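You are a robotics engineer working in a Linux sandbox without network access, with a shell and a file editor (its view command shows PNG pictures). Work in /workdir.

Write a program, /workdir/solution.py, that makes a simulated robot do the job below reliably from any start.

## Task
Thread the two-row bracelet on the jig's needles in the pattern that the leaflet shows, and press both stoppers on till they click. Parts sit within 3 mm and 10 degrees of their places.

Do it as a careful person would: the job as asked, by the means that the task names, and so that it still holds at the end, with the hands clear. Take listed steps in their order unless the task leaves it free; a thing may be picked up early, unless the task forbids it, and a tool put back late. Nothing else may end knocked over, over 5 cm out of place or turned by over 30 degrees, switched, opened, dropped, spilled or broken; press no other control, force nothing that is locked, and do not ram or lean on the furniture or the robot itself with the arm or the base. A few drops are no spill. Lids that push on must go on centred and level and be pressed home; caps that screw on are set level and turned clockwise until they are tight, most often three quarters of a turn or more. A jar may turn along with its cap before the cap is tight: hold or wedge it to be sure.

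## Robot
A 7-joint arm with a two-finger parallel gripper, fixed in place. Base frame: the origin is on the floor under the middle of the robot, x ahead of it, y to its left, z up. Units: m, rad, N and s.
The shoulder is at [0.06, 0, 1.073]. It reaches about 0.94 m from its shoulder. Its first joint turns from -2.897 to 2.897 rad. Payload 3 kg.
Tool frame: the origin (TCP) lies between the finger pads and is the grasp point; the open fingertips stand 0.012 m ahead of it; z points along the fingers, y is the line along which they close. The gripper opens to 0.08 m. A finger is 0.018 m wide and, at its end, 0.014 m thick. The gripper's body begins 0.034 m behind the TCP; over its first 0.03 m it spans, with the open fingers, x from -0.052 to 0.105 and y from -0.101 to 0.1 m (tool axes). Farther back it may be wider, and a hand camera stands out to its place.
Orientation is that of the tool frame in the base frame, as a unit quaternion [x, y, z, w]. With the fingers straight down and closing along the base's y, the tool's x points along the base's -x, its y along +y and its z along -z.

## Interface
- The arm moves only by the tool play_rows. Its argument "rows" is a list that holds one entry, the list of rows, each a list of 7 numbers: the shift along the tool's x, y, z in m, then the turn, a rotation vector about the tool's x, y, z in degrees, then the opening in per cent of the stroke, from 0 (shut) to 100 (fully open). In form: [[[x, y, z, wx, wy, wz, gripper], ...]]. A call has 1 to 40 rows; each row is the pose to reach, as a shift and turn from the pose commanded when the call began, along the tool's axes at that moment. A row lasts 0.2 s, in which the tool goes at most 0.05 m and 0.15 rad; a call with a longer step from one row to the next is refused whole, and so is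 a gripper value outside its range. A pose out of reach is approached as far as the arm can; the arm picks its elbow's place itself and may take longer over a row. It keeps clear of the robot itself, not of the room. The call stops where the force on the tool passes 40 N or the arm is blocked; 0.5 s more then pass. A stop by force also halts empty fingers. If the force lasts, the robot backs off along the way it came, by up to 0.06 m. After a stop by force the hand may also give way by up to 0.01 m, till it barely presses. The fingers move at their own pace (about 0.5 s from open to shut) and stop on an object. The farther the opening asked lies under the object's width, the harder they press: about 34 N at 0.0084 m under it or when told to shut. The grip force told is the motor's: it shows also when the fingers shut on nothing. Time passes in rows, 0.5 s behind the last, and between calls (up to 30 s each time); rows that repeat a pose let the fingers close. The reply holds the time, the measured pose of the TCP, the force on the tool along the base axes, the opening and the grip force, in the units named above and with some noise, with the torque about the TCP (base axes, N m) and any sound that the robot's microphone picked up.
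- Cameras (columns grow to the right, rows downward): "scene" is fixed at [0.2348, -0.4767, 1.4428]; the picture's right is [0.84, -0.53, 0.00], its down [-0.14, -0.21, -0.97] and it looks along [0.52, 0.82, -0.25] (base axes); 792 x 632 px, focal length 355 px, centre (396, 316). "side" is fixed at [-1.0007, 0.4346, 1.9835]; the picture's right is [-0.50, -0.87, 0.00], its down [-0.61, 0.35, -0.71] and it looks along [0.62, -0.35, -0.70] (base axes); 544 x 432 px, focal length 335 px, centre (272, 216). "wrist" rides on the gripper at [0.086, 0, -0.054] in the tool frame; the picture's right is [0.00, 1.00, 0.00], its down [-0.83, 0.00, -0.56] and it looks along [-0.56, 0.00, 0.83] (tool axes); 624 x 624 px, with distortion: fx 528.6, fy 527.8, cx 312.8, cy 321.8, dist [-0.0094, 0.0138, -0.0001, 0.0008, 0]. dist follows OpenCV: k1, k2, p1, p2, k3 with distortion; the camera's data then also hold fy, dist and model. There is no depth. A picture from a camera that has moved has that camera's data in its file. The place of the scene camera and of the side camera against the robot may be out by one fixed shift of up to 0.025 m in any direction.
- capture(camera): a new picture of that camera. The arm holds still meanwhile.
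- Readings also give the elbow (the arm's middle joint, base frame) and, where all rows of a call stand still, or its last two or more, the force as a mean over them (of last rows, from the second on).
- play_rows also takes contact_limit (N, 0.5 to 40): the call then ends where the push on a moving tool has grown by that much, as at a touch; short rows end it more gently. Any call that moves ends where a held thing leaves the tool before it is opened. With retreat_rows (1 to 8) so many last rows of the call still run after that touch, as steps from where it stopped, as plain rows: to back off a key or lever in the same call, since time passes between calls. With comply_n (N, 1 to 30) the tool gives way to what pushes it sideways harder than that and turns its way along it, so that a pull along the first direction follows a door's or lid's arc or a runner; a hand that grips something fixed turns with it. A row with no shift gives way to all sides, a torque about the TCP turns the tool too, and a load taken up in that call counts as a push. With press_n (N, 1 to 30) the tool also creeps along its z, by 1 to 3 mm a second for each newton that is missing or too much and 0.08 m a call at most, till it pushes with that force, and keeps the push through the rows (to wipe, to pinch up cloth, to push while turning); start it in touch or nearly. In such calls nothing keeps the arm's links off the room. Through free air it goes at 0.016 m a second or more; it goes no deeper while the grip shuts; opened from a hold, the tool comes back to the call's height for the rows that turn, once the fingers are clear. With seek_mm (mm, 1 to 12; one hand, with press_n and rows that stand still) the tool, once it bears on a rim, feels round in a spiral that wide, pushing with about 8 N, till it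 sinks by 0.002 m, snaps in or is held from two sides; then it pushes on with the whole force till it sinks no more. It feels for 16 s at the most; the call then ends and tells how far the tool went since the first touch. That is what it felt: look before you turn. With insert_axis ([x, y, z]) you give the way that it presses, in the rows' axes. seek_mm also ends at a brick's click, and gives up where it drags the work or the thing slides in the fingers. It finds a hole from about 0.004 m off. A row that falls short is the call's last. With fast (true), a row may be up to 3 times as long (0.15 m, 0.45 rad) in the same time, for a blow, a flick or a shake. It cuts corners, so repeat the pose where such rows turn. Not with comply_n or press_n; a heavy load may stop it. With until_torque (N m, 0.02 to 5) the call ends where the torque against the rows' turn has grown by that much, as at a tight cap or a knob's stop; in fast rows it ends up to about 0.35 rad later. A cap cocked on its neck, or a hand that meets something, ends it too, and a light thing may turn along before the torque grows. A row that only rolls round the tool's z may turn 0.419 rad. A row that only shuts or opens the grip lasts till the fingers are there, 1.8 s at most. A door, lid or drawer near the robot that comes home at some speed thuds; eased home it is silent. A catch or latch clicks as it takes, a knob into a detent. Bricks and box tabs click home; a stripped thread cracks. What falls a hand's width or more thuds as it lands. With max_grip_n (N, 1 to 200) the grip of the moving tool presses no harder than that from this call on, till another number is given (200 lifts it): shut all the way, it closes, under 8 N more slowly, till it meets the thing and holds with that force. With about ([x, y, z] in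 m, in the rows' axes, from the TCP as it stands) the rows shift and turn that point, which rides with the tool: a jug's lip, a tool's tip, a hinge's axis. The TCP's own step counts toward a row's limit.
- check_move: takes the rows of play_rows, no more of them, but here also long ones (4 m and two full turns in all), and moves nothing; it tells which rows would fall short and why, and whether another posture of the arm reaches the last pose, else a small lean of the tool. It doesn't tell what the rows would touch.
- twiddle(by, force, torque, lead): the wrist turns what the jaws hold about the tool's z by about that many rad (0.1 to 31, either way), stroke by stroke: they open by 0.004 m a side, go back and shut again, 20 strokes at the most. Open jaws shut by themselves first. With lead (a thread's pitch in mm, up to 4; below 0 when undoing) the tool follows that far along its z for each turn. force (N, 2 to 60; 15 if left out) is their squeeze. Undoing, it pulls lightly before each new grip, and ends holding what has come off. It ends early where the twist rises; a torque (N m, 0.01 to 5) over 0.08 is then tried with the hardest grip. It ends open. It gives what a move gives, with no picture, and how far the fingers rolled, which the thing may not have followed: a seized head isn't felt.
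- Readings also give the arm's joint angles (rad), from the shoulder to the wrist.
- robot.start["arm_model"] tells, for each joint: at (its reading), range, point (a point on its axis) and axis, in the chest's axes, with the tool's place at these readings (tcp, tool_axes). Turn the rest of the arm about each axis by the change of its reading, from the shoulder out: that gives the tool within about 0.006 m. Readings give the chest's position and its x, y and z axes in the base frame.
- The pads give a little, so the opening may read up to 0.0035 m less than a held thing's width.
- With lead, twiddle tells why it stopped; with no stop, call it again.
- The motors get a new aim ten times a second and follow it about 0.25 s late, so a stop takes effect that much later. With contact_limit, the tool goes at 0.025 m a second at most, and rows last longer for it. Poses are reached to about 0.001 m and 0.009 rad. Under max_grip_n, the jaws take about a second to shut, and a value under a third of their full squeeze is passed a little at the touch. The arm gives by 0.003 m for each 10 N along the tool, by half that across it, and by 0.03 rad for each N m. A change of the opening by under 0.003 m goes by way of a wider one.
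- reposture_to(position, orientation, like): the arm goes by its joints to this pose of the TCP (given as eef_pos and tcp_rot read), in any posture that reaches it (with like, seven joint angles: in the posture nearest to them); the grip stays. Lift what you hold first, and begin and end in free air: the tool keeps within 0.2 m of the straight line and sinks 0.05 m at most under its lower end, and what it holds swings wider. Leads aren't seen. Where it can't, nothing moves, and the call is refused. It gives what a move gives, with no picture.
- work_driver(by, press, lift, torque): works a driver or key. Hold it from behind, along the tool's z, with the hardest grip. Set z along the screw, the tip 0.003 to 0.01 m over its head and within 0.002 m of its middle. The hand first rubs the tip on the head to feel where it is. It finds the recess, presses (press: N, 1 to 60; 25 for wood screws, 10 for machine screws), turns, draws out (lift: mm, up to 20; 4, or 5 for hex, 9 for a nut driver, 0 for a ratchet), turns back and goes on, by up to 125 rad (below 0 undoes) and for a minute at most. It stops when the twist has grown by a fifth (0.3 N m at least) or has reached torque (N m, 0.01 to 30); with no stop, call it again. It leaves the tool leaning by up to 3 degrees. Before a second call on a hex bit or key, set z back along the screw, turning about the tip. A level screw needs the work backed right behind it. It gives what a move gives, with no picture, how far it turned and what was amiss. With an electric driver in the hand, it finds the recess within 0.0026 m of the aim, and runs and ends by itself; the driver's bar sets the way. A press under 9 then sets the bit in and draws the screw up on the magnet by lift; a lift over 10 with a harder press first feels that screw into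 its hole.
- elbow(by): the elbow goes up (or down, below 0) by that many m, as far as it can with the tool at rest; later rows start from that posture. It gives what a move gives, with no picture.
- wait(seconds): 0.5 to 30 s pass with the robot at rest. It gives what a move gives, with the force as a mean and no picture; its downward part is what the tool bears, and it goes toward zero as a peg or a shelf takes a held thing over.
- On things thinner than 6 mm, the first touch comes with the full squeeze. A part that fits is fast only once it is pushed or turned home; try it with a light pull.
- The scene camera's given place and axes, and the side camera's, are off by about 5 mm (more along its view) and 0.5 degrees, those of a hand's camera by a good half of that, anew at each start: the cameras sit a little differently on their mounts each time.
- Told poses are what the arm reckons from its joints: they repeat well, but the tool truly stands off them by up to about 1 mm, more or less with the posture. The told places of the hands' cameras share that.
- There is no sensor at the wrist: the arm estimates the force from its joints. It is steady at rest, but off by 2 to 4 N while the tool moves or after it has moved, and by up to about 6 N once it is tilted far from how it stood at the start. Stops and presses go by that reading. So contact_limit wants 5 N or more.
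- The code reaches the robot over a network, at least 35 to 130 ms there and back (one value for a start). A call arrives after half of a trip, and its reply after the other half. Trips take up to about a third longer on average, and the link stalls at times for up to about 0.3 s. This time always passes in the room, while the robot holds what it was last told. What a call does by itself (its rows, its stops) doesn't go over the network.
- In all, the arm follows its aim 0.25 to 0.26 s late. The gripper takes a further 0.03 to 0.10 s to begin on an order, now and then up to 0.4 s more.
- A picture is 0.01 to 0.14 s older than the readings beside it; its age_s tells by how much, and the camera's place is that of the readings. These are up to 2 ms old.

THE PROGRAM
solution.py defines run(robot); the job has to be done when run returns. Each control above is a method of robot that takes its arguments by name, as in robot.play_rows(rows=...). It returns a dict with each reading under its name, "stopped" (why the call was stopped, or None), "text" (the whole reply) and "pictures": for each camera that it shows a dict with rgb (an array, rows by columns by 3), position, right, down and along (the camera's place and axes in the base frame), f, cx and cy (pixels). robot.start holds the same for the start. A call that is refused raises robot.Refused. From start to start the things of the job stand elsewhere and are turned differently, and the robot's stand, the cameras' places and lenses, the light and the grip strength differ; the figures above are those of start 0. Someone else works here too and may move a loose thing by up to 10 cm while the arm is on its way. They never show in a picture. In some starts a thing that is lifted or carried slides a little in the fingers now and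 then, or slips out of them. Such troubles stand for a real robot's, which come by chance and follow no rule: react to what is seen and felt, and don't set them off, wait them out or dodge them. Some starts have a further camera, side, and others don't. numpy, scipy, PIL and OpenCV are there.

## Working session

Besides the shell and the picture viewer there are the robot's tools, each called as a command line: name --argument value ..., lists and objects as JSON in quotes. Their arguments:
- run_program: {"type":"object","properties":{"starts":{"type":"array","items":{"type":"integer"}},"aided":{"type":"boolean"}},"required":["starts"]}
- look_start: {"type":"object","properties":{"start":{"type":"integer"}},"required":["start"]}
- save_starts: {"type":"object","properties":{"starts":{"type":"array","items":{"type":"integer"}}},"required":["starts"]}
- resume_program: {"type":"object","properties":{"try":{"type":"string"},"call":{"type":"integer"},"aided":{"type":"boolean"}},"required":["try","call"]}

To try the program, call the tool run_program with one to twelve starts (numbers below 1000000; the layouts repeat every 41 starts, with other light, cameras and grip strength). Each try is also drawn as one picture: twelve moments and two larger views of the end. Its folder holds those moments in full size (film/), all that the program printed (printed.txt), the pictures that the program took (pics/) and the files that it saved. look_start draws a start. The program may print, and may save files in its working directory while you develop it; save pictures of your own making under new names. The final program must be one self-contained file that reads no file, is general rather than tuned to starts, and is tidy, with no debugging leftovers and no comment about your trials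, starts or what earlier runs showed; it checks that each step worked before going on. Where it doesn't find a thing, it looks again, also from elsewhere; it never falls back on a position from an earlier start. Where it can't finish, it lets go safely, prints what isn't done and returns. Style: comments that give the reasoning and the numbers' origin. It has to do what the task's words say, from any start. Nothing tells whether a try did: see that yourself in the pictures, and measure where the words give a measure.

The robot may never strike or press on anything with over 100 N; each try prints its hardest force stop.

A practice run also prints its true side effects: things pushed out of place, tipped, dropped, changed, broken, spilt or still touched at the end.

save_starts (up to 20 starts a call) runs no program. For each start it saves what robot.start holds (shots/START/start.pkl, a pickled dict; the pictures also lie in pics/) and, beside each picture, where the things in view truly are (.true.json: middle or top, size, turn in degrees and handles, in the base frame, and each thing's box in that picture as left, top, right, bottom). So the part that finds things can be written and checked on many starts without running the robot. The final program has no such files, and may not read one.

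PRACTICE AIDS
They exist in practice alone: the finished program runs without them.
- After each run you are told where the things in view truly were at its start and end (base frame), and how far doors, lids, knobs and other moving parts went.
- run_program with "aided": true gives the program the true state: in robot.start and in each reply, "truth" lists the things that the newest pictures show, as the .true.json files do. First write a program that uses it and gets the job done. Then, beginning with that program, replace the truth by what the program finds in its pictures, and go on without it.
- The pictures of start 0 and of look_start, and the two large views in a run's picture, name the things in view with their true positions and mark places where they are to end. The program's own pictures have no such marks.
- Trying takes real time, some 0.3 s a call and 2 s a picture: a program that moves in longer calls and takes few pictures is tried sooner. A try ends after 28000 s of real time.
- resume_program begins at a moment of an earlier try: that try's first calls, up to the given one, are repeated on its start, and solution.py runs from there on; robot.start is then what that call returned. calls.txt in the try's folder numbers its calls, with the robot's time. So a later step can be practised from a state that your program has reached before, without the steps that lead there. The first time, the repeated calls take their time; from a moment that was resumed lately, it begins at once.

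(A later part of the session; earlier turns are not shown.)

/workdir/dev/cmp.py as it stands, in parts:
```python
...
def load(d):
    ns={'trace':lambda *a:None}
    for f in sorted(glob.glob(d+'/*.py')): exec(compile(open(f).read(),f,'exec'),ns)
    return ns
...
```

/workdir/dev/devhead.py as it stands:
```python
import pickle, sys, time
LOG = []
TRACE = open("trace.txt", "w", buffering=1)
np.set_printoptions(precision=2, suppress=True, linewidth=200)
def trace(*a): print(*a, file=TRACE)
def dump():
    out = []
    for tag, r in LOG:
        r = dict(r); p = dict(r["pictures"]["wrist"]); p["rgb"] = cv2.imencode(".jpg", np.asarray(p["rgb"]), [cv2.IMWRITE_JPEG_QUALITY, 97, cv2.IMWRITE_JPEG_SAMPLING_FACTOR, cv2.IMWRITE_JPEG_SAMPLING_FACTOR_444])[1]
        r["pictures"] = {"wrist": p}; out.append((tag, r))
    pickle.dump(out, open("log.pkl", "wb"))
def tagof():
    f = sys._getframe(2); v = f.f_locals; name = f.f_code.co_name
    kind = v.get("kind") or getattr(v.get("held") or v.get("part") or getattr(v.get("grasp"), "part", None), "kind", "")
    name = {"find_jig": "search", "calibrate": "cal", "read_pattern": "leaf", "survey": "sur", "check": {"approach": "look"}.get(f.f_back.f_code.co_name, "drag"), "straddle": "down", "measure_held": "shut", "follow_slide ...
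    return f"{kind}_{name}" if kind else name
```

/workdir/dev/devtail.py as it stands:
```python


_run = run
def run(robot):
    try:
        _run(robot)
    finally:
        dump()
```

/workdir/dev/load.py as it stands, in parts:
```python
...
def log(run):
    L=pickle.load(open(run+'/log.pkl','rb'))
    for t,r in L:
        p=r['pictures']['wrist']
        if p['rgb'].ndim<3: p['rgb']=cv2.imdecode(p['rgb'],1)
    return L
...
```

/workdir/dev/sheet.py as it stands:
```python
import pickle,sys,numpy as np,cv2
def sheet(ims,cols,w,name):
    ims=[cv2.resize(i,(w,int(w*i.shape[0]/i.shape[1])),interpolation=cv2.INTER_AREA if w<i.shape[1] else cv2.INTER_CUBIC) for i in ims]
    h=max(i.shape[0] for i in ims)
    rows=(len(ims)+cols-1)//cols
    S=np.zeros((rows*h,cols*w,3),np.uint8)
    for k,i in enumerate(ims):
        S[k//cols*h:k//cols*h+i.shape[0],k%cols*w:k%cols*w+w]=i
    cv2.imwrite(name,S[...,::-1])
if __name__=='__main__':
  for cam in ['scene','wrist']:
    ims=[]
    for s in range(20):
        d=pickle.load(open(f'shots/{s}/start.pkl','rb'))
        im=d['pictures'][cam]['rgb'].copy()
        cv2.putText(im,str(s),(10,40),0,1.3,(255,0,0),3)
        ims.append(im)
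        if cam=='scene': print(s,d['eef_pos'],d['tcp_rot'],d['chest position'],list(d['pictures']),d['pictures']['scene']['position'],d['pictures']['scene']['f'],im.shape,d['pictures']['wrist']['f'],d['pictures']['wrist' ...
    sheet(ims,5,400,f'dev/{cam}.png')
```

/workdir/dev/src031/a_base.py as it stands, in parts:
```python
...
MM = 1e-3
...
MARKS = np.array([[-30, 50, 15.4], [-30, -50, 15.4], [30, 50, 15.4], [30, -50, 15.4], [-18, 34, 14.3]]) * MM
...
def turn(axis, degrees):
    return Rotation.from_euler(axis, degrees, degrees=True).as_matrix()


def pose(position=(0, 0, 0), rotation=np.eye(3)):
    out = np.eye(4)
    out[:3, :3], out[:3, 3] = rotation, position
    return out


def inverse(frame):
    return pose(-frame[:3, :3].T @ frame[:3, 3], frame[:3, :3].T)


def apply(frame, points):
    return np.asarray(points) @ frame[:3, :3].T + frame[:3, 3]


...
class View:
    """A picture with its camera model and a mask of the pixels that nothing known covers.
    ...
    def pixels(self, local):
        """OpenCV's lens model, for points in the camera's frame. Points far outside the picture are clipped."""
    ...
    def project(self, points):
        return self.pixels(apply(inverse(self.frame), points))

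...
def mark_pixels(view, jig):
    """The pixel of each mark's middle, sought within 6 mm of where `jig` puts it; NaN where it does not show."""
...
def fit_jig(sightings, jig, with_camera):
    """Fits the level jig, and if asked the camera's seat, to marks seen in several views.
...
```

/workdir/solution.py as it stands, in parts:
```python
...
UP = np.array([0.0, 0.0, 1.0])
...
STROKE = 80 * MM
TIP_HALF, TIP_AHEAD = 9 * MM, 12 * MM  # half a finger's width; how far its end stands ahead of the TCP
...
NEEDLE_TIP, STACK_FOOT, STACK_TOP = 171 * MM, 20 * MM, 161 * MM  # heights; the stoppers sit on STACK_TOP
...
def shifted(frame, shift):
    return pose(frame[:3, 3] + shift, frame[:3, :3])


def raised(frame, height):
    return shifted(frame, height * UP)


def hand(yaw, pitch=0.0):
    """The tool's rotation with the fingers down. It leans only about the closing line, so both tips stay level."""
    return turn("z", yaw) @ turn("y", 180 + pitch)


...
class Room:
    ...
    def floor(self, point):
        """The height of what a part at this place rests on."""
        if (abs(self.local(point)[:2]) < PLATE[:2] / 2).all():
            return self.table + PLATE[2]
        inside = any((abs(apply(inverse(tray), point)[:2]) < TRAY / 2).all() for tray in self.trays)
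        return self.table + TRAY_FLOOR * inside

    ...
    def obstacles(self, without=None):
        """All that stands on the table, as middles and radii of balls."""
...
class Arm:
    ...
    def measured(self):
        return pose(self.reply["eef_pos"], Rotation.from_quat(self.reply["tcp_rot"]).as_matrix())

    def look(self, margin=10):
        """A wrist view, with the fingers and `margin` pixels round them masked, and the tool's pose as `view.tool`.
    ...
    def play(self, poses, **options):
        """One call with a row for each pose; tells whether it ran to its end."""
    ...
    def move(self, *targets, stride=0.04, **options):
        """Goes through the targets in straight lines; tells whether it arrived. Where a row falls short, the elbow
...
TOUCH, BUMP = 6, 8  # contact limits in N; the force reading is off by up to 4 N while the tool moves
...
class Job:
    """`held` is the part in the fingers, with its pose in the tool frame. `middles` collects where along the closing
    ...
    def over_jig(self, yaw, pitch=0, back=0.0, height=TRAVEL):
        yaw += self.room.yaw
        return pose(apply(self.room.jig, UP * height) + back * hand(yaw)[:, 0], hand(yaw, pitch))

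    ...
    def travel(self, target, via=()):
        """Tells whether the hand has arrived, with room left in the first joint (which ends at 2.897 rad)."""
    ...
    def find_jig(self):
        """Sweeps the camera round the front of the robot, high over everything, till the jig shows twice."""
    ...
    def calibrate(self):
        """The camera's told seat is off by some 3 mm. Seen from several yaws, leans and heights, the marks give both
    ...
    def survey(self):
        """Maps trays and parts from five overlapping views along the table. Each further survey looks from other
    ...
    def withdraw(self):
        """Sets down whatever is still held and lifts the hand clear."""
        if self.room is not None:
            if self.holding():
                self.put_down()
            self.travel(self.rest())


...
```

```bash
cd /workdir && grep -n '^jig' runs/04[045]_*/trace.txt | cut -c1-150; grep -n -B6 -A2 'BLOCK' runs/045_start127/trace.txt | head -60 | cut -c1-200
```

```text
runs/040_start102/trace.txt:23:jig [0.43 0.21 0.74] -0.19697773762342313 0.3137895124125924 [5, 5, 5, 5, 5, 5, 5, 5, 5]
runs/040_start136/trace.txt:27:jig [0.36 0.46 0.74] 44.7689959851389 0.3827126501606806 [5, 5, 5, 5, 5, 5, 5, 5, 5]
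runs/040_start137/trace.txt:23:jig [0.61 0.04 0.74] 0.09076437101329118 0.37334306575850534 [5, 5, 5, 5, 5, 5, 5, 5, 5]
runs/040_start150/trace.txt:29:jig [ 0.51 -0.21  0.74] -45.32241262651295 0.40236519712332763 [5, 5, 5, 5, 5, 5, 5, 5, 5]
runs/040_start190/trace.txt:23:jig [0.61 0.04 0.74] 0.023484862818752485 0.352482887107591 [5, 5, 5, 5, 5, 5, 5, 5, 5]
runs/040_start215/trace.txt:23:jig [0.54 0.04 0.74] -0.07268814540707436 0.352138890681925 [5, 5, 5, 5, 5, 5, 5, 5, 5]
runs/040_start218/trace.txt:27:jig [0.36 0.46 0.74] 44.989280662065795 0.3813677674955232 [5, 5, 5, 5, 5, 5, 5, 5, 5]
runs/040_start220/trace.txt:24:jig [ 0.5  -0.07  0.74] -0.19991168393273462 0.3357555154123021 [5, 5, 5, 5, 5, 5, 5, 5, 5]
runs/040_start247/trace.txt:24:jig [0.57 0.07 0.74] -0.21670169408184947 0.35907327532513367 [5, 5, 5, 5, 5, 5, 5, 5, 5]
runs/040_start89/trace.txt:29:jig [ 0.41 -0.41  0.74] -45.22568803911963 0.3309767675057028 [5, 5, 5, 5, 5, 5, 5, 5, 5]
runs/040_start98/trace.txt:23:jig [0.61 0.11 0.74] 0.14406661596699702 0.26498226618300413 [5, 5, 5, 5, 5, 5, 5, 5, 5]
runs/044_start100/trace.txt:26:jig [0.4  0.41 0.74] 44.983187944668245 0.39723692156098445 [5, 5, 5, 5, 5, 5, 5, 5, 5]
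runs/044_start101/trace.txt:29:jig [ 0.46 -0.41  0.74] -44.86062914648381 0.28317005362121694 [5, 5, 5, 5, 5, 5, 5, 5, 5]
runs/044_start103/trace.txt:24:jig [0.5  0.14 0.74] -0.01607249040490969 0.30739273784149457 [5, 5, 5, 5, 5, 5, 5, 5, 5]
runs/044_start104/trace.txt:24:jig [0.61 0.04 0.74] 0.2834765797875715 0.3910152682479707 [5, 5, 5, 5, 5, 5, 5, 5, 5]
runs/044_start105/trace.txt:24:jig [0.5  0.14 0.74] 0.2846344642661373 0.39304060170263466 [5, 5, 5, 5, 5, 5, 5, 5, 5]
runs/044_start106/trace.txt:24:jig [0.57 0.14 0.74] 0.009019238471978164 0.36154267068524165 [5, 5, 5, 5, 5, 5, 5, 5, 5]
runs/044_start107/trace.txt:24:jig [0.64 0.07 0.74] 0.041355193109391786 0.5000969617817369 [5, 5, 5, 5, 5, 5, 5, 5, 5]
runs/044_start108/trace.txt:24:jig [0.61 0.04 0.74] 0.020739043609923496 0.34666558062329694 [5, 5, 5, 5, 5, 5, 5, 5, 5]
runs/044_start109/trace.txt:28:jig [ 0.51 -0.21  0.74] -44.70442450814608 0.36686390644665495 [5, 5, 5, 5, 5, 5, 5, 5, 5]
runs/044_start123/trace.txt:26:jig [0.41 0.51 0.74] 45.0063491173645 0.2920539311848344 [5, 5, 5, 5, 5, 5, 5, 5, 5]
runs/044_start86/trace.txt:38:jig [0.41 0.41 0.74] 45.14710730206363 0.3043947458795605 [5, 5, 5, 5, 5, 5, 5, 5, 5]
runs/044_start99/trace.txt:24:jig [0.57 0.07 0.74] 0.33826803011004636 0.3723687434786301 [5, 5, 5, 5, 5, 5, 5, 5, 5]
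runs/045_start124/trace.txt:24:jig [0.57 0.07 0.74] 0.19038837319707078 0.5428541536053443 [5, 5, 5, 5, 5, 5, 5, 5, 5]
runs/045_start125/trace.txt:26:jig [0.36 0.46 0.74] 45.081739744196135 0.23069206611761103 [5, 5, 5, 5, 5, 5, 5, 5, 5]
runs/045_start126/trace.txt:24:jig [0.61 0.04 0.74] 0.29943984721765265 0.3641509467760265 [5, 5, 5, 5, 5, 5, 5, 5, 5]
runs/045_start127/trace.txt:26:jig [0.41 0.41 0.74] 44.66878192171672 0.4440999916435923 [5, 5, 5, 5, 5, 5, 5, 5, 5]
runs/045_start128/trace.txt:24:jig [0.5  0.28 0.74] 0.49129517103058506 0.39451690581145543 [5, 5, 5, 5, 5, 5, 5, 5, 5]
runs/045_start129/trace.txt:26:jig [0.36 0.46 0.74] 45.05762861873973 0.31908548579106605 [5, 5, 5, 5, 5, 5, 5, 5, 5]
runs/045_start130/trace.txt:30:jig [ 0.41 -0.41  0.74] -45.246877743397405 0.33134779816929455 [5, 5, 5, 5, 5, 5, 5, 5, 5]
runs/045_start131/trace.txt:42:jig [0.26 0.46 0.74] 44.85821677696864 0.2824887019787659 [5, 5, 5, 5, 5, 5, 5, 5, 5]
runs/045_start132/trace.txt:28:jig [ 0.51 -0.21  0.74] -44.94579992004556 0.3550124048865773 [5, 5, 4, 5, 5, 5, 5, 5, 5]
runs/045_start133/trace.txt:24:jig [0.54 0.04 0.74] 0.11468085744011562 0.3630881617306184 [5, 5, 5, 5, 5, 5, 5, 5, 5]
runs/045_start134/trace.txt:24:jig [0.57 0.14 0.74] -0.010852471134707345 0.40544182390986433 [5, 5, 5, 5, 5, 5, 5, 5, 5]
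runs/045_start135/trace.txt:24:jig [0.54 0.04 0.74] 0.1664616699308928 0.24411052483722498 [5, 5, 5, 5, 5, 5, 5, 5, 5]
63-  play 25 [390.4 250.5 850. ] [ 0.4 -0.7  0.7] [-1.2, 1.3, -0.7] 0.0262 78.3   None
64-  look 18 end_look [0.592, 0.079, 0.056, 2.681, -0.007, 0.38, -2.637]
65-seen True [-121.99  -97.82    5.  ] 0.82 0.95 True
66-plan yaw=54 pitch=0 skew=0 w=14 aside=0.0 lift=0 slack=6.0 gap=19.4 body=39 reach=54 cost=0.3
67-  play 2 [389.7 250.8 772. ] [ 0.5  0.2 -0. ] [1.0, 0.1, -0.1] 0.0262 80.9   None
68-  play 7 [389.7 250.8 750. ] [ 0.9 -0.  -3.1] [-1.3, -0.7, 1.6] 0.026 83.0   stopped in row 7: the force on the tool changed by as much as was asked; the commanded pose now lies on the row's line, 
69:BLOCK 3.1
70-FETCH end [-64.3 -50.9   5. ] yaw=-50 pitch=0 skew=0 w=14 aside=0.0 lift=0 slack=6.0 gap=4.6 body=21 reach=156 cost=0.5
71-  play 23 [397.7 324.8 850. ] [-0.4  0.3 -0.4] [-0.7, 0.1, 0.7] 0.0262 88.7   None
72-  look 19 end_look [0.511, 0.195, 0.239, 2.503, -0.103, 0.456, -0.641]
73-seen True [-65.17 -51.3    5.  ] 0.89 0.93 True
74-plan yaw=-50 pitch=0 skew=0 w=14 aside=0.0 lift=0 slack=6.0 gap=5.7 body=22 reach=155 cost=0.4
75-  play 2 [397.4 323.9 772. ] [ 0.1 -0.1  0.3] [0.5, 0.0, -1.3] 0.0262 91.6   None
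76-  play 7 [397.4 323.9 750. ] [ 0.1 -0.5 -3.4] [0.0, 1.5, -0.8] 0.0262 93.8   stopped in row 7: the force on the tool changed by as much as was asked; the commanded pose now lies on the row's line, 
77:BLOCK 3.4
78-FETCH end [-121.99  -97.82    5.  ] yaw=54 pitch=0 skew=0 w=14 aside=0.0 lift=0 slack=6.0 gap=18.8 body=31 reach=54 cost=0.3
79-  play 23 [389.7 250.8 850. ] [ 0.4 -1.  -0.3] [-0.7, 0.1, -0.2] 0.0262 99.4   None
80-  look 20 end_look [0.581, 0.075, 0.068, 2.681, -0.017, 0.386, -2.628]
81-seen True [-122.21  -97.97    5.  ] 0.79 0.95 True
82-plan yaw=54 pitch=0 skew=0 w=14 aside=0.0 lift=0 slack=6.0 gap=19.0 body=39 reach=54 cost=0.3
83-  play 2 [389.6 250.6 772. ] [ 0.1 -0.3  0.7] [-0.4, 0.0, -0.3] 0.0262 102.1   None
84-  play 7 [389.6 250.6 750. ] [-0.  -0.1 -3.4] [0.5, 0.3, -1.6] 0.0262 104.2   stopped in row 7: the force on the tool changed by as much as was asked; the commanded pose now lies on the row's line,
85:BLOCK 3.4
86-FETCH end [-65.17 -51.3    5.  ] yaw=-50 pitch=0 skew=0 w=14 aside=0.0 lift=0 slack=6.0 gap=5.7 body=22 reach=155 cost=0.4
87-  play 23 [397.4 323.9 850. ] [-0.5 -0.8  0.4] [-1.4, 1.2, -0.8] 0.0262 109.6   None
88-  look 21 end_look [0.492, 0.197, 0.255, 2.503, -0.103, 0.454, -0.628]
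89-seen True [-65.32 -51.04   5.  ] 0.9 0.92 True
90-plan yaw=-50 pitch=0 skew=0 w=14 aside=0.0 lift=0 slack=6.0 gap=5.5 body=21 reach=156 cost=0.4
91-  play 2 [397.1 323.9 772. ] [-0.6 -0.6  0.4] [-0.5, -1.9, -0.5] 0.0262 112.3   None
92-  play 7 [397.1 323.9 750. ] [ 0.8 -0.7 -3.5] [0.4, 1.3, -1.4] 0.0262 114.1   stopped in row 7: the force on the tool passed its limit at 40 N (the readings are from after the stop); the commanded 
93:BLOCK 3.5
94-FETCH end [-122.21  -97.97    5.  ] yaw=54 pitch=0 skew=0 w=14 aside=0.0 lift=0 slack=6.0 gap=19.0 body=31 reach=54 cost=0.3
95-  play 23 [389.6 250.6 850. ] [ 0.3 -0.5 -0.5] [-0.5, 2.3, -1.2] 0.0262 119.6   None
96-  look 22 end_look [0.562, 0.077, 0.086, 2.679, -0.014, 0.387, -2.634]
97-seen True [-122.15  -98.06    5.  ] 0.81 0.96 True
98-plan yaw=54 pitch=0 skew=0 w=14 aside=0.0 lift=0 slack=6.0 gap=19.0 body=39 reach=54 cost=0.3
99-  play 2 [389.8 250.5 772. ] [ 0.6  0.3 -0. ] [0.6, 1.9, -2.0] 0.0262 122.3   None
100-  play 7 [389.8 250.5 750. ] [ 0.5 -0.2 -3.2] [0.9, 0.5, 1.6] 0.0262 124.5   stopped in row 7: the force on the tool changed by as much as was asked; the commanded pose now lies on the row's line,
101:BLOCK 3.2
102-RESURVEY end
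103-  play 27 [ 665.4  225.5 1039.4] [-0.1  0.3  0.2] [-1.2, -0.9, -1.1] 0.08 130.5   None
--
119-  play 16 [397.1 323.9 850. ] [-0.8 -0.5  0.5] [0.3, 0.7, -0.2] 0.0262 165.9   None
120-  look 30 end_look [0.627, 0.19, 0.131, 2.51, -0.047, 0.44, -0.677]
121-seen True [-65.01 -51.21   5.  ] 0.9 0.91 True
122-plan yaw=-50 pitch=0 skew=0 w=14 aside=0.0 lift=0 slack=6.0 gap=5.4 body=21 reach=156 cost=0.4
123-  play 2 [397.4 324.  772. ] [ 0.9  0.3 -0.2] [0.8, 0.8, -0.1] 0.0262 168.7   None
124-  play 7 [397.4 324.  750. ] [ 0.5  0.2 -3.3] [0.2, -0.1, -0.1] 0.0262 171.0   stopped in row 7: the force on the tool changed by as much as was asked; the commanded pose now lies on the row's lin
125:BLOCK 3.3
126-drag plan end [75.  0.  0.  0.] 0.0 1.0 [-30.   0.   0.]
127-drag plan end [0. 0. 0. 0.] 0.0 1.0 [ 0. 30.  0.]
--
145-  play 7 [388.7 250.  850. ] [ 1.  -0.4 -0.2] [0.5, 0.7, -0.1] 0.0262 208.8   None
146-  look 34 end_look [0.773, 0.073, -0.117, 2.683, 0.044, 0.389, -2.67]
147-seen True [-120.53 -100.27    5.  ] 0.51 0.75 True
148-plan yaw=55 pitch=0 skew=10 w=14 aside=0.0 lift=0 slack=6.0 gap=27.2 body=39 reach=52 cost=1.1
149-  play 2 [392.5 250.1 772. ] [ 0.5 -0.5  0.4] [1.0, -0.5, -0.5] 0.0294 211.4   None
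150-  play 7 [392.5 250.1 750. ] [ 1.1 -0.6 -3.2] [0.4, -0.8, -1.6] 0.0292 213.5   stopped in row 7: the force on the tool changed by as much as was asked; the commanded pose now lies on the row's lin
151:BLOCK 3.2
152-drag plan end [0. 0. 0. 0.] 0.0 1.0 [-15.    25.98   0.  ]
```

```bash
cd /workdir && python dev/calcheck.py runs/045_* 2>&1 | cut -c1-250
```

```text
045_start124 555555555 0.54 555555555 0.54 d=0.01 fix=[-0.78 -0.06 -1.04] [-0.27  0.18 -0.34] z=740.8 | 555555555 0.54 555555555 0.54 d=0.00 | 555555555 0.54 555555555 0.55 d=0.01
045_start125 555555555 0.23 555555555 0.23 d=0.02 fix=[ 1.   -1.87  1.4 ] [0.1  0.09 0.14] z=739.3 | 555555555 0.25 555555555 0.24 d=0.03 | 555555555 0.24 555555555 0.24 d=0.01
045_start126 555555555 0.36 555555555 0.37 d=0.01 fix=[ 0.24 -2.19  1.49] [-0.23 -0.28  0.02] z=740.2 | 555555555 0.36 555555555 0.37 d=0.01 | 555555555 0.35 555555555 0.37 d=0.02
045_start127 555555555 0.45 555555555 0.44 d=0.02 fix=[-1.62 -3.65  7.83] [-0.19 -0.08  0.37] z=735.9 | 555555555 0.44 555555555 0.43 d=0.04 | 555555555 0.45 555555555 0.44 d=0.03
045_start128 555555555 0.39 555555555 0.40 d=0.02 fix=[0.35 0.48 1.73] [-0.19  0.21 -0.11] z=740.2 | 555555555 0.40 555555555 0.41 d=0.02 | 555555555 0.40 555555555 0.41 d=0.04
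045_start129 555555555 0.32 555555555 0.32 d=0.03 fix=[ 1.93  1.81 -4.33] [ 0.05 -0.32 -0.06] z=740.3 | 555555555 0.32 555555555 0.31 d=0.01 | 555555555 0.32 555555555 0.32 d=0.02
045_start130 555555555 0.33 555555555 0.33 d=0.01 fix=[-2.39 -2.34 -8.79] [-0.12 -0.01  0.15] z=740.5 | 555555555 0.32 555555555 0.33 d=0.01 | 555555555 0.32 555555555 0.33 d=0.01
045_start131 555555555 0.29 555555555 0.29 d=0.01 fix=[-1.08 -0.68 -0.41] [-0.11  0.33  0.19] z=740.7 | 555555555 0.29 555555555 0.29 d=0.01 | 555555555 0.29 555555555 0.29 d=0.02
045_start132 554555555 0.34 554555555 0.36 d=0.02 fix=[2.05 0.84 8.17] [ 0.08  0.29 -0.05] z=741.0 | 554555555 0.36 554555555 0.37 d=0.01 | 554555555 0.35 554555555 0.37 d=0.03
045_start133 555555555 0.36 555555555 0.37 d=0.01 fix=[-3.32 -1.44  2.82] [-0.39  0.41 -0.18] z=740.6 | 555555555 0.37 555555555 0.36 d=0.01 | 555555555 0.36 555555555 0.36 d=0.02
045_start134 555555555 0.41 555555555 0.40 d=0.01 fix=[ 1.04  0.51 -3.77] [-0.31 -0.03  0.04] z=740.6 | 555555555 0.40 555555555 0.40 d=0.01 | 555555555 0.41 555555555 0.40 d=0.01
045_start135 555555555 0.25 555555555 0.25 d=0.01 fix=[-1.16 -2.51  4.34] [-0.19 -0.05 -0.06] z=740.7 | 555555555 0.26 555555555 0.25 d=0.01 | 555555555 0.25 555555555 0.25 d=0.01
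```

```bash
cd /workdir && grep -i 'hardest\|force' runs/045_start127/*.txt | grep -v trace.txt | head -5 | cut -c1-250; sed -n 1,27p runs/045_start127/trace.txt | cut -c1-200
cat > dev/calres.py <<'E'
exec(open('dev/load.py').read())
for run in sys.argv[1:]:
    L=log(run); jig=L[0][1]['jig']
    cal=[r for t,r in L if t=='cal']
    fix=[r for t,r in L if t=='leaf'][0]['fix']
    print(run,jig[:3,3]*1e3,fix[:3,3]*1e3)
    S=[]
    for r in cal:
        v=View(r['pictures']['wrist'],fix); m=mark_pixels(v,jig); S.append((v,m))
        res=v.project(apply(jig,MARKS))-m
        print('  ',res.mean(0),'rms',np.sqrt((res**2).mean()).round(2),'age',r['pictures']['wrist'].get('age_s'),np.round(r['joint angles'],2),r['ft_force'])
    for k in range(len(S)):
        j,f,miss=fit_jig(S[:k]+S[k+1:],jig,True); print('   without',k,j[2,3]*1e3,f[:3,3]*1e3,round(miss,2))
E
python dev/calres.py runs/045_start127 runs/044_start86
```

```text
REPOSTURE [0.492, -0.422, 0.037, 2.224, 0.021, 1.48, 0.049] None
  play 4 [ 434.7  116.5 1170. ] [-0.4 -0.6 -0.3] [0.3, 0.2, -0.2] 0.08 3.3   None
  look 0 search [0.379, -0.438, -0.066, 2.236, -0.019, 1.48, 0.061]
  play 8 [ 289.3  344.7 1170. ] [ 0.7  0.9 -0.3] [-1.3, 1.5, 0.2] 0.08 7.5   None
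  look 1 search [0.672, -0.384, 0.258, 2.176, 0.103, 1.48, 0.016]
  play 5 [ 409.2  409.1 1058.9] [-0.4 -0.2 -0.8] [-1.0, 1.3, -0.6] 0.08 11.2   None
  look 2 search [0.618, 0.201, 0.255, 1.803, -0.017, 1.489, 0.096]
  play 4 [ 407.   406.6 1104.5] [ 0.2  0.5 -0.5] [0.0, 1.0, -0.5] 0.08 13.7   None
  look 3 cal [0.616, 0.168, 0.26, 1.726, -0.014, 1.604, 0.099]
  play 6 [407.  406.6 959.5] [ 0.5  0.2 -0.5] [-0.1, 0.0, -1.2] 0.08 16.7   None
  look 4 cal [0.602, 0.108, 0.262, 2.246, -0.031, 0.789, 0.099]
  play 11 [407.  406.6 959.5] [0.3 0.5 0.4] [-1.6, -2.1, -1.0] 0.08 20.7   None
  look 5 cal [0.658, 0.112, 0.209, 2.243, -0.04, 0.791, 1.157]
  play 19 [407.  406.6 959.5] [-0.2  0.1  0.5] [1.0, 0.4, -0.1] 0.08 26.3   None
  look 6 cal [0.527, 0.112, 0.339, 2.248, -0.051, 0.784, -0.841]
  play 19 [407.  406.6 959.5] [-0.2  0.5  0.1] [1.3, 0.2, -0.9] 0.08 31.9   None
  look 7 cal [0.387, 0.12, 0.478, 2.246, -0.072, 0.789, -2.834]
  play 9 [407.  406.6 959.5] [ 0.1 -0.8 -0.1] [0.1, 1.4, 1.0] 0.08 35.5   None
  look 8 cal [0.436, 0.12, 0.431, 2.243, -0.068, 0.792, -2.053]
  play 8 [463.4 349.9 959.5] [ 0.3 -1.1 -0.2] [-1.2, 0.2, 0.3] 0.08 38.9   None
  look 9 cal [0.276, 0.152, 0.358, 2.197, 0.379, 0.897, -1.983]
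  play 9 [357.6 456.1 969.5] [-0.3 -0.3  0.7] [0.7, 1.1, 0.3] 0.08 42.5   None
  look 10 cal [0.756, 0.211, 0.368, 2.08, -0.557, 1.094, -0.908]
  play 6 [407.  406.6 959.5] [ 0.3 -0.5 -0.5] [-0.6, 0.0, 0.2] 0.08 45.5   None
  look 11 cal [0.522, 0.112, 0.344, 2.25, -0.051, 0.78, -1.456]
jig [0.41 0.41 0.74] 44.66878192171672 0.4440999916435923 [5, 5, 5, 5, 5, 5, 5, 5, 5]
  play 15 [ 446.2  444.7 1157.9] [-0.9 -0.4  0.4] [-1.2, -0.4, -1.4] 0.08 50.4   None
runs/045_start127 [407.69 406.15 735.86] [-1.64 -3.63  7.84]
   [ 0.16 -0.17] rms 0.23 age 0.1 [ 0.62  0.17  0.26  1.73 -0.01  1.6   0.1 ] [0.1, 1.5, -1.4]
   [-0.03 -0.08] rms 0.15 age 0.095 [ 0.6   0.11  0.26  2.25 -0.03  0.79  0.1 ] [0.0, -0.3, -1.2]
   [-0.17  0.1 ] rms 0.35 age 0.105 [ 0.66  0.11  0.21  2.24 -0.04  0.79  1.16] [-1.3, -1.6, -1.6]
   [-0.13 -0.27] rms 0.45 age 0.115 [ 0.53  0.11  0.34  2.25 -0.05  0.78 -0.84] [1.0, 0.3, -0.4]
   [ 0.19 -0.68] rms 0.56 age 0.111 [ 0.39  0.12  0.48  2.25 -0.07  0.79 -2.83] [0.7, 0.0, -0.9]
   [0.16 0.56] rms 0.52 age 0.107 [ 0.44  0.12  0.43  2.24 -0.07  0.79 -2.05] [0.1, 0.6, 0.3]
   [-0.28  0.57] rms 0.55 age 0.102 [ 0.28  0.15  0.36  2.2   0.38  0.9  -1.98] [-1.2, 0.9, 0.0]
   [-0.63  0.35] rms 0.53 age 0.098 [ 0.76  0.21  0.37  2.08 -0.56  1.09 -0.91] [0.7, 0.6, -2.3]
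   [ 0.53 -0.29] rms 0.44 age 0.113 [ 0.52  0.11  0.34  2.25 -0.05  0.78 -1.46] [-0.7, 0.6, 0.7]
   without 0 735.7298630409086 [-0.36 -5.37  7.67] 0.42
   without 1 735.8456921707406 [-1.67 -3.6   7.81] 0.46
   without 2 735.8255273386523 [-1.59 -3.69  7.76] 0.45
   without 3 735.8559466213147 [-1.62 -3.55  7.84] 0.44
   without 4 735.8669762067137 [-1.63 -3.49  7.82] 0.41
   without 5 735.854804416145 [-1.71 -3.71  7.81] 0.42
   without 6 736.6749781269937 [-1.71 -2.65  7.33] 0.4
   without 7 735.0049132409503 [-1.16 -4.55  8.48] 0.4
   without 8 735.855149661616 [-1.74 -3.55  7.86] 0.43
runs/044_start86 [406.18 405.65 740.68] [ 2.36 -3.76 -3.2 ]
   [-0.05 -0.15] rms 0.14 age 0.11 [ 0.42  0.19  0.47  1.73 -0.04  1.6   0.12] [0.6, -0.6, -1.7]
   [ 0.02 -0.06] rms 0.09 age 0.123 [ 0.41  0.14  0.46  2.24 -0.09  0.78  0.14] [-0.5, 0.7, -2.1]
   [-0.21 -0.19] rms 0.5 age 0.104 [ 0.48  0.13  0.38  2.24 -0.07  0.78  1.18] [-0.3, 0.0, 0.0]
   [-0.31  0.16] rms 0.51 age 0.13 [ 0.34  0.14  0.53  2.24 -0.1   0.78 -0.81] [-0.3, -0.3, -1.6]
   [0.54 0.  ] rms 0.4 age 0.133 [ 0.17  0.16  0.7   2.24 -0.15  0.78 -2.78] [0.8, 1.6, -1.5]
   [-0.13  0.04] rms 0.14 age 0.124 [ 0.24  0.15  0.63  2.24 -0.13  0.78 -2.02] [-1.0, 0.7, -0.6]
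   [-0.09  0.18] rms 0.27 age 0.134 [ 0.07  0.18  0.57  2.2   0.33  0.87 -1.95] [-0.4, 1.1, -0.5]
   [0.22 0.12] rms 0.21 age 0.111 [ 0.55  0.25  0.58  2.07 -0.62  1.11 -0.87] [-0.2, -0.6, -2.8]
   [-0.24 -0.03] rms 0.21 age 0.111 [ 0.27  0.15  0.59  2.24 -0.12  0.78 -1.4 ] [-1.1, 0.6, -0.8]
   without 0 740.6130538735426 [ 1.99 -4.78 -3.26] 0.31
   without 1 740.6707467235216 [ 2.4  -3.67 -3.22] 0.32
   without 2 740.6858809178021 [ 2.45 -3.56 -3.19] 0.27
   without 3 740.6690666498521 [ 2.43 -3.77 -3.21] 0.27
   without 4 740.6581166067267 [ 2.4  -3.76 -3.21] 0.28
   without 5 740.6687980292166 [ 2.42 -3.75 -3.2 ] 0.32
   without 6 740.9061457431636 [ 2.41 -3.43 -3.32] 0.31
   without 7 740.3575507308017 [ 2.34 -4.   -2.99] 0.31
   without 8 740.6833520145422 [ 2.49 -3.73 -3.17] 0.32
```

```bash
cd /workdir && cat > dev/zall.py <<'E'
import pickle,sys,glob,numpy as np
from multiprocessing import Pool
def one(run):
    try:
        L=pickle.load(open(run+'/log.pkl','rb')); return run[5:],round(L[0][1]['jig'][2,3]*1e3-740,1)
    except Exception as e: return None
runs=[r for r in sorted(glob.glob('runs/0*')) if int(r[5:8])>=30]
with Pool(6) as p: R=[r for r in p.map(one,runs) if r]
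print(len(R),np.std([z for _,z in R]),np.mean([z for _,z in R])); print(sorted(R,key=lambda r:r[1]))
E
python dev/zall.py
```

```text
80 0.691057839475105 0.37625000000000003
[('045_start127', np.float64(-4.1)), ('040_start98', np.float64(-1.1)), ('045_start125', np.float64(-0.7)), ('033_start91', np.float64(-0.6)), ('044_start100', np.float64(-0.4)), ('033_start94', np.float64(-0.3)), ('030_start44', np.float64(-0.2)), ('033_start93', np.float64(-0.1)), ('040_start136', np.float64(-0.1)), ('031_start60', np.float64(-0.0)), ('040_start220', np.float64(0.0)), ('030_start48', np.float64(0.1)), ('031_start56', np.float64(0.1)), ('040_start137', np.float64(0.1)), ('040_start215', np.float64(0.1)), ('044_start103', np.float64(0.1)), ('044_start105', np.float64(0.1)), ('030_start42', np.float64(0.2)), ('030_start46', np.float64(0.2)), ('032_start64', np.float64(0.2)), ('033_start88', np.float64(0.2)), ('033_start96', np.float64(0.2)), ('033_start97', np.float64(0.2)), ('040_start190', np.float64(0.2)), ('044_start108', np.float64(0.2)), ('045_start126', np.float64(0.2)), ('045_start128', np.float64(0.2)), ('030_start43', np.float64(0.3)), ('031_start55', np.float64(0.3)), ('031_start59', np.float64(0.3)), ('032_start85', np.float64(0.3)), ('040_start218', np.float64(0.3)), ('045_start129', np.float64(0.3)), ('030_start52', np.float64(0.4)), ('031_start62', np.float64(0.4)), ('031_start63', np.float64(0.4)), ('032_start83', np.float64(0.4)), ('032_start84', np.float64(0.4)), ('033_start92', np.float64(0.4)), ('033_start95', np.float64(0.4)), ('040_start102', np.float64(0.4)), ('040_start247', np.float64(0.4)), ('030_start45', np.float64(0.5)), ('031_start57', np.float64(0.5)), ('031_start58', np.float64(0.5)), ('032_start56', np.float64(0.5)), ('032_start63', np.float64(0.5)),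 ('032_start67', np.float64(0.5)), ('032_start82', np.float64(0.5)), ('033_start87', np.float64(0.5)), ('044_start104', np.float64(0.5)), ('044_start106', np.float64(0.5)), ('044_start109', np.float64(0.5)), ('044_start99', np.float64(0.5)), ('045_start130', np.float64(0.5)), ('030_start47', np.float64(0.6)), ('031_start54', np.float64(0.6)), ('033_start90', np.float64(0.6)), ('044_start123', np.float64(0.6)), ('045_start133', np.float64(0.6)), ('045_start134', np.float64(0.6)), ('030_start53', np.float64(0.7)), ('032_start62', np.float64(0.7)), ('044_start86', np.float64(0.7)), ('045_start131', np.float64(0.7)), ('045_start135', np.float64(0.7)), ('030_start49', np.float64(0.8)), ('032_start68', np.float64(0.8)), ('044_start101', np.float64(0.8)), ('045_start124', np.float64(0.8)), ('044_start107', np.float64(0.9)), ('045_start132', np.float64(1.0)), ('031_start65', np.float64(1.1)), ('032_start66', np.float64(1.1)), ('031_start61', np.float64(1.2)), ('040_start89', np.float64(1.2)), ('030_start50', np.float64(1.3)), ('032_start61', np.float64(1.6)), ('040_start150', np.float64(1.7)), ('030_start51', np.float64(1.8))]
```

```bash
cd /workdir && cat > dev/calz.py <<'E'
exec(open('dev/load.py').read())
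def fitz(S,jig,z):
    def unpack(x):
        j=jig@pose([x[0],x[1],0],turn('z',np.degrees(x[3]))); j[2,3]=z
        return j,pose(x[4:7],Rotation.from_rotvec(x[7:]).as_matrix())
    def misses(x):
        f,fix=unpack(x)
        return np.concatenate([(v.pixels(apply(inverse(v.told@fix)@f,MARKS))-m)[~np.isnan(m)] for v,m in S]+[0.4*x[4:7]/(4*MM),0.4*x[7:]/0.008,x[2:3]])
    fit=least_squares(misses,np.zeros(10),x_scale=MM,loss='soft_l1',f_scale=0.7)
    return *unpack(fit.x),np.sqrt(np.mean(fit.fun**2))
for run in sys.argv[1:]:
    L=log(run); jig=L[0][1]['jig']
    cal=[r for t,r in L if t=='cal']
    fix=[r for t,r in L if t=='leaf'][0]['fix']
    S=[]
    for r in cal:
        v=View(r['pictures']['wrist'],fix); S.append((v,mark_pixels(v,jig)))
    print(run,{k:cal[0]['pictures']['wrist'][k] for k in ('f','fy','cx','cy','dist')})
    for z in (0.736,0.738,0.7404):
        j,f,m=fitz(S,jig,z); print(z,j[:3,3]*1e3,f[:3,3]*1e3,round(m,2))
    for v,mk in S:
        v.frame=v.told@f; print('   ',(v.project(apply(j,MARKS))-mk).mean(0))
E
python dev/calz.py runs/045_start127 runs/044_start86; ls runs/045_start127; cat runs/045_start127/printed.txt | cut -c1-300 | head -20
```

```text
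runs/045_start127 {'f': 528.6, 'fy': 527.8, 'cx': 312.8, 'cy': 321.8, 'dist': array([-0.01,  0.01, -0.  ,  0.  ,  0.  ])}
0.736 [407.68 406.15 736.  ] [-1.63 -3.46  7.75] 0.44
0.738 [407.65 406.17 738.  ] [-1.66 -1.18  6.46] 0.67
0.7404 [407.66 406.17 740.4 ] [-1.61  1.42  4.74] 1.13
    [ 0.18 -0.08]
    [ 0.07 -0.06]
    [-0.22  0.14]
    [-0.06 -0.11]
    [ 0.1  -0.59]
    [0.11 0.74]
    [-0.26  3.85]
    [-0.6  -2.58]
    [ 0.49 -0.07]
runs/044_start86 {'f': 528.6, 'fy': 527.8, 'cx': 312.8, 'cy': 321.8, 'dist': array([-0.01,  0.01, -0.  ,  0.  ,  0.  ])}
0.736 [406.16 405.65 736.  ] [ 2.42 -8.73  0.29] 1.07
0.738 [406.17 405.65 738.  ] [ 2.43 -6.58 -1.24] 0.66
0.7404 [406.18 405.65 740.4 ] [ 2.42 -4.05 -3.02] 0.31
    [-0.05 -0.15]
    [ 0.02 -0.06]
    [-0.23 -0.19]
    [-0.31  0.15]
    [0.54 0.01]
    [-0.12  0.04]
    [-0.08 -0.01]
    [0.22 0.31]
    [-0.24 -0.04]
calls.txt
film
film.png
log.pkl
pics
printed.txt
solution.py
trace.txt
Not done: the leaflet's steps from number 2 on, because no end part could be picked up
```

```bash
cd /workdir && cat dev/mkx.sh dev/mk.sh dev/final.sh; cat > /tmp/x.py <<'E'
def run(robot):
    job=Job(robot); arm=job.arm
    job.find_jig(); job.calibrate(); room=job.room; jig=room.jig
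    print('table',round(room.table*1e3,2),'fix',arm.fix[:3,3]*1e3)
    def touch(frame,name):
        job.travel(raised(frame,10*MM))
        ok=arm.move(raised(frame,-8*MM),stride=MM,contact_limit=TOUCH)
        out=[round(arm.measured()[2,3]*1e3,2),arm.reply['ft_force'][2]]
        start=arm.aim
        for d in (1,2,3):
            arm.play([raised(start,-d*MM)]*3); out+=[(round(arm.measured()[2,3]*1e3,2),arm.reply['ft_force'][2],arm.reply['stopped'])]
        v=arm.look(); print(name,ok,out,'fine',round(v.tool[2,3]*1e3,2))
        arm.move(raised(frame,10*MM))
    arm.jaw=6*MM
    touch(job.over_jig(0,height=NEEDLE_TIP+TIP_AHEAD),'needles')
    arm.jaw=0
    touch(shifted(job.over_jig(90,height=NEEDLE_TIP+TIP_AHEAD),jig[:3,0]*6*MM),'needles90')
    arm.jaw=STROKE
    for stand in [(90,p,-0.0035*p,0.225) for p in (-20,-10,0,10,25,10,0,-10,-20)]+[(0,p,-0.0035*p,0.225) for p in (-20,0,25)]:
        job.travel(job.over_jig(*stand)); v=arm.look(); m=mark_pixels(v,jig)
        print(stand[:2],np.nanmean(v.project(apply(jig,MARKS))-m,0),((v.tool[:3,3]-arm.measured()[:3,3])*1e3).round(2))
    job.survey(); points,radii=room.obstacles()
    arm.jaw=0
    for y in (-0.12,0.12):
        spots=apply(jig,np.array([[x,y+dy,0] for x in np.arange(-0.12,0.0,0.01) for dy in (-.02,0,0.02)]))
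        space=(np.linalg.norm(spots[:,None,:2]-points[:,:2],axis=-1)-radii).min(1)
        spot=spots[space.argmax()]
        if space.max()>0.025 and room.floor(spot)==room.table: touch(pose(spot+UP*TIP_AHEAD,hand(room.yaw+90)),f'mat{y}')
    job.withdraw()
E
sh dev/mkx.sh < /tmp/x.py; tail -5 solution.py
```

```text
cd /workdir; cat src/a_base.py dev/devhead.py src/[b-z]_*.py dev/restore.py - > solution.py; python -m py_compile solution.py
cd /workdir; cat src/a_base.py dev/devhead.py src/[b-z]_*.py dev/devtail.py > solution.py; python -m py_compile solution.py
cd /workdir; cat src/[a-z]_*.py | grep -v '# DEV$' > ${1:-solution.py}; python -m py_compile ${1:-solution.py}
        spots=apply(jig,np.array([[x,y+dy,0] for x in np.arange(-0.12,0.0,0.01) for dy in (-.02,0,0.02)]))
        space=(np.linalg.norm(spots[:,None,:2]-points[:,:2],axis=-1)-radii).min(1)
        spot=spots[space.argmax()]
        if space.max()>0.025 and room.floor(spot)==room.table: touch(pose(spot+UP*TIP_AHEAD,hand(room.yaw+90)),f'mat{y}')
    job.withdraw()
```

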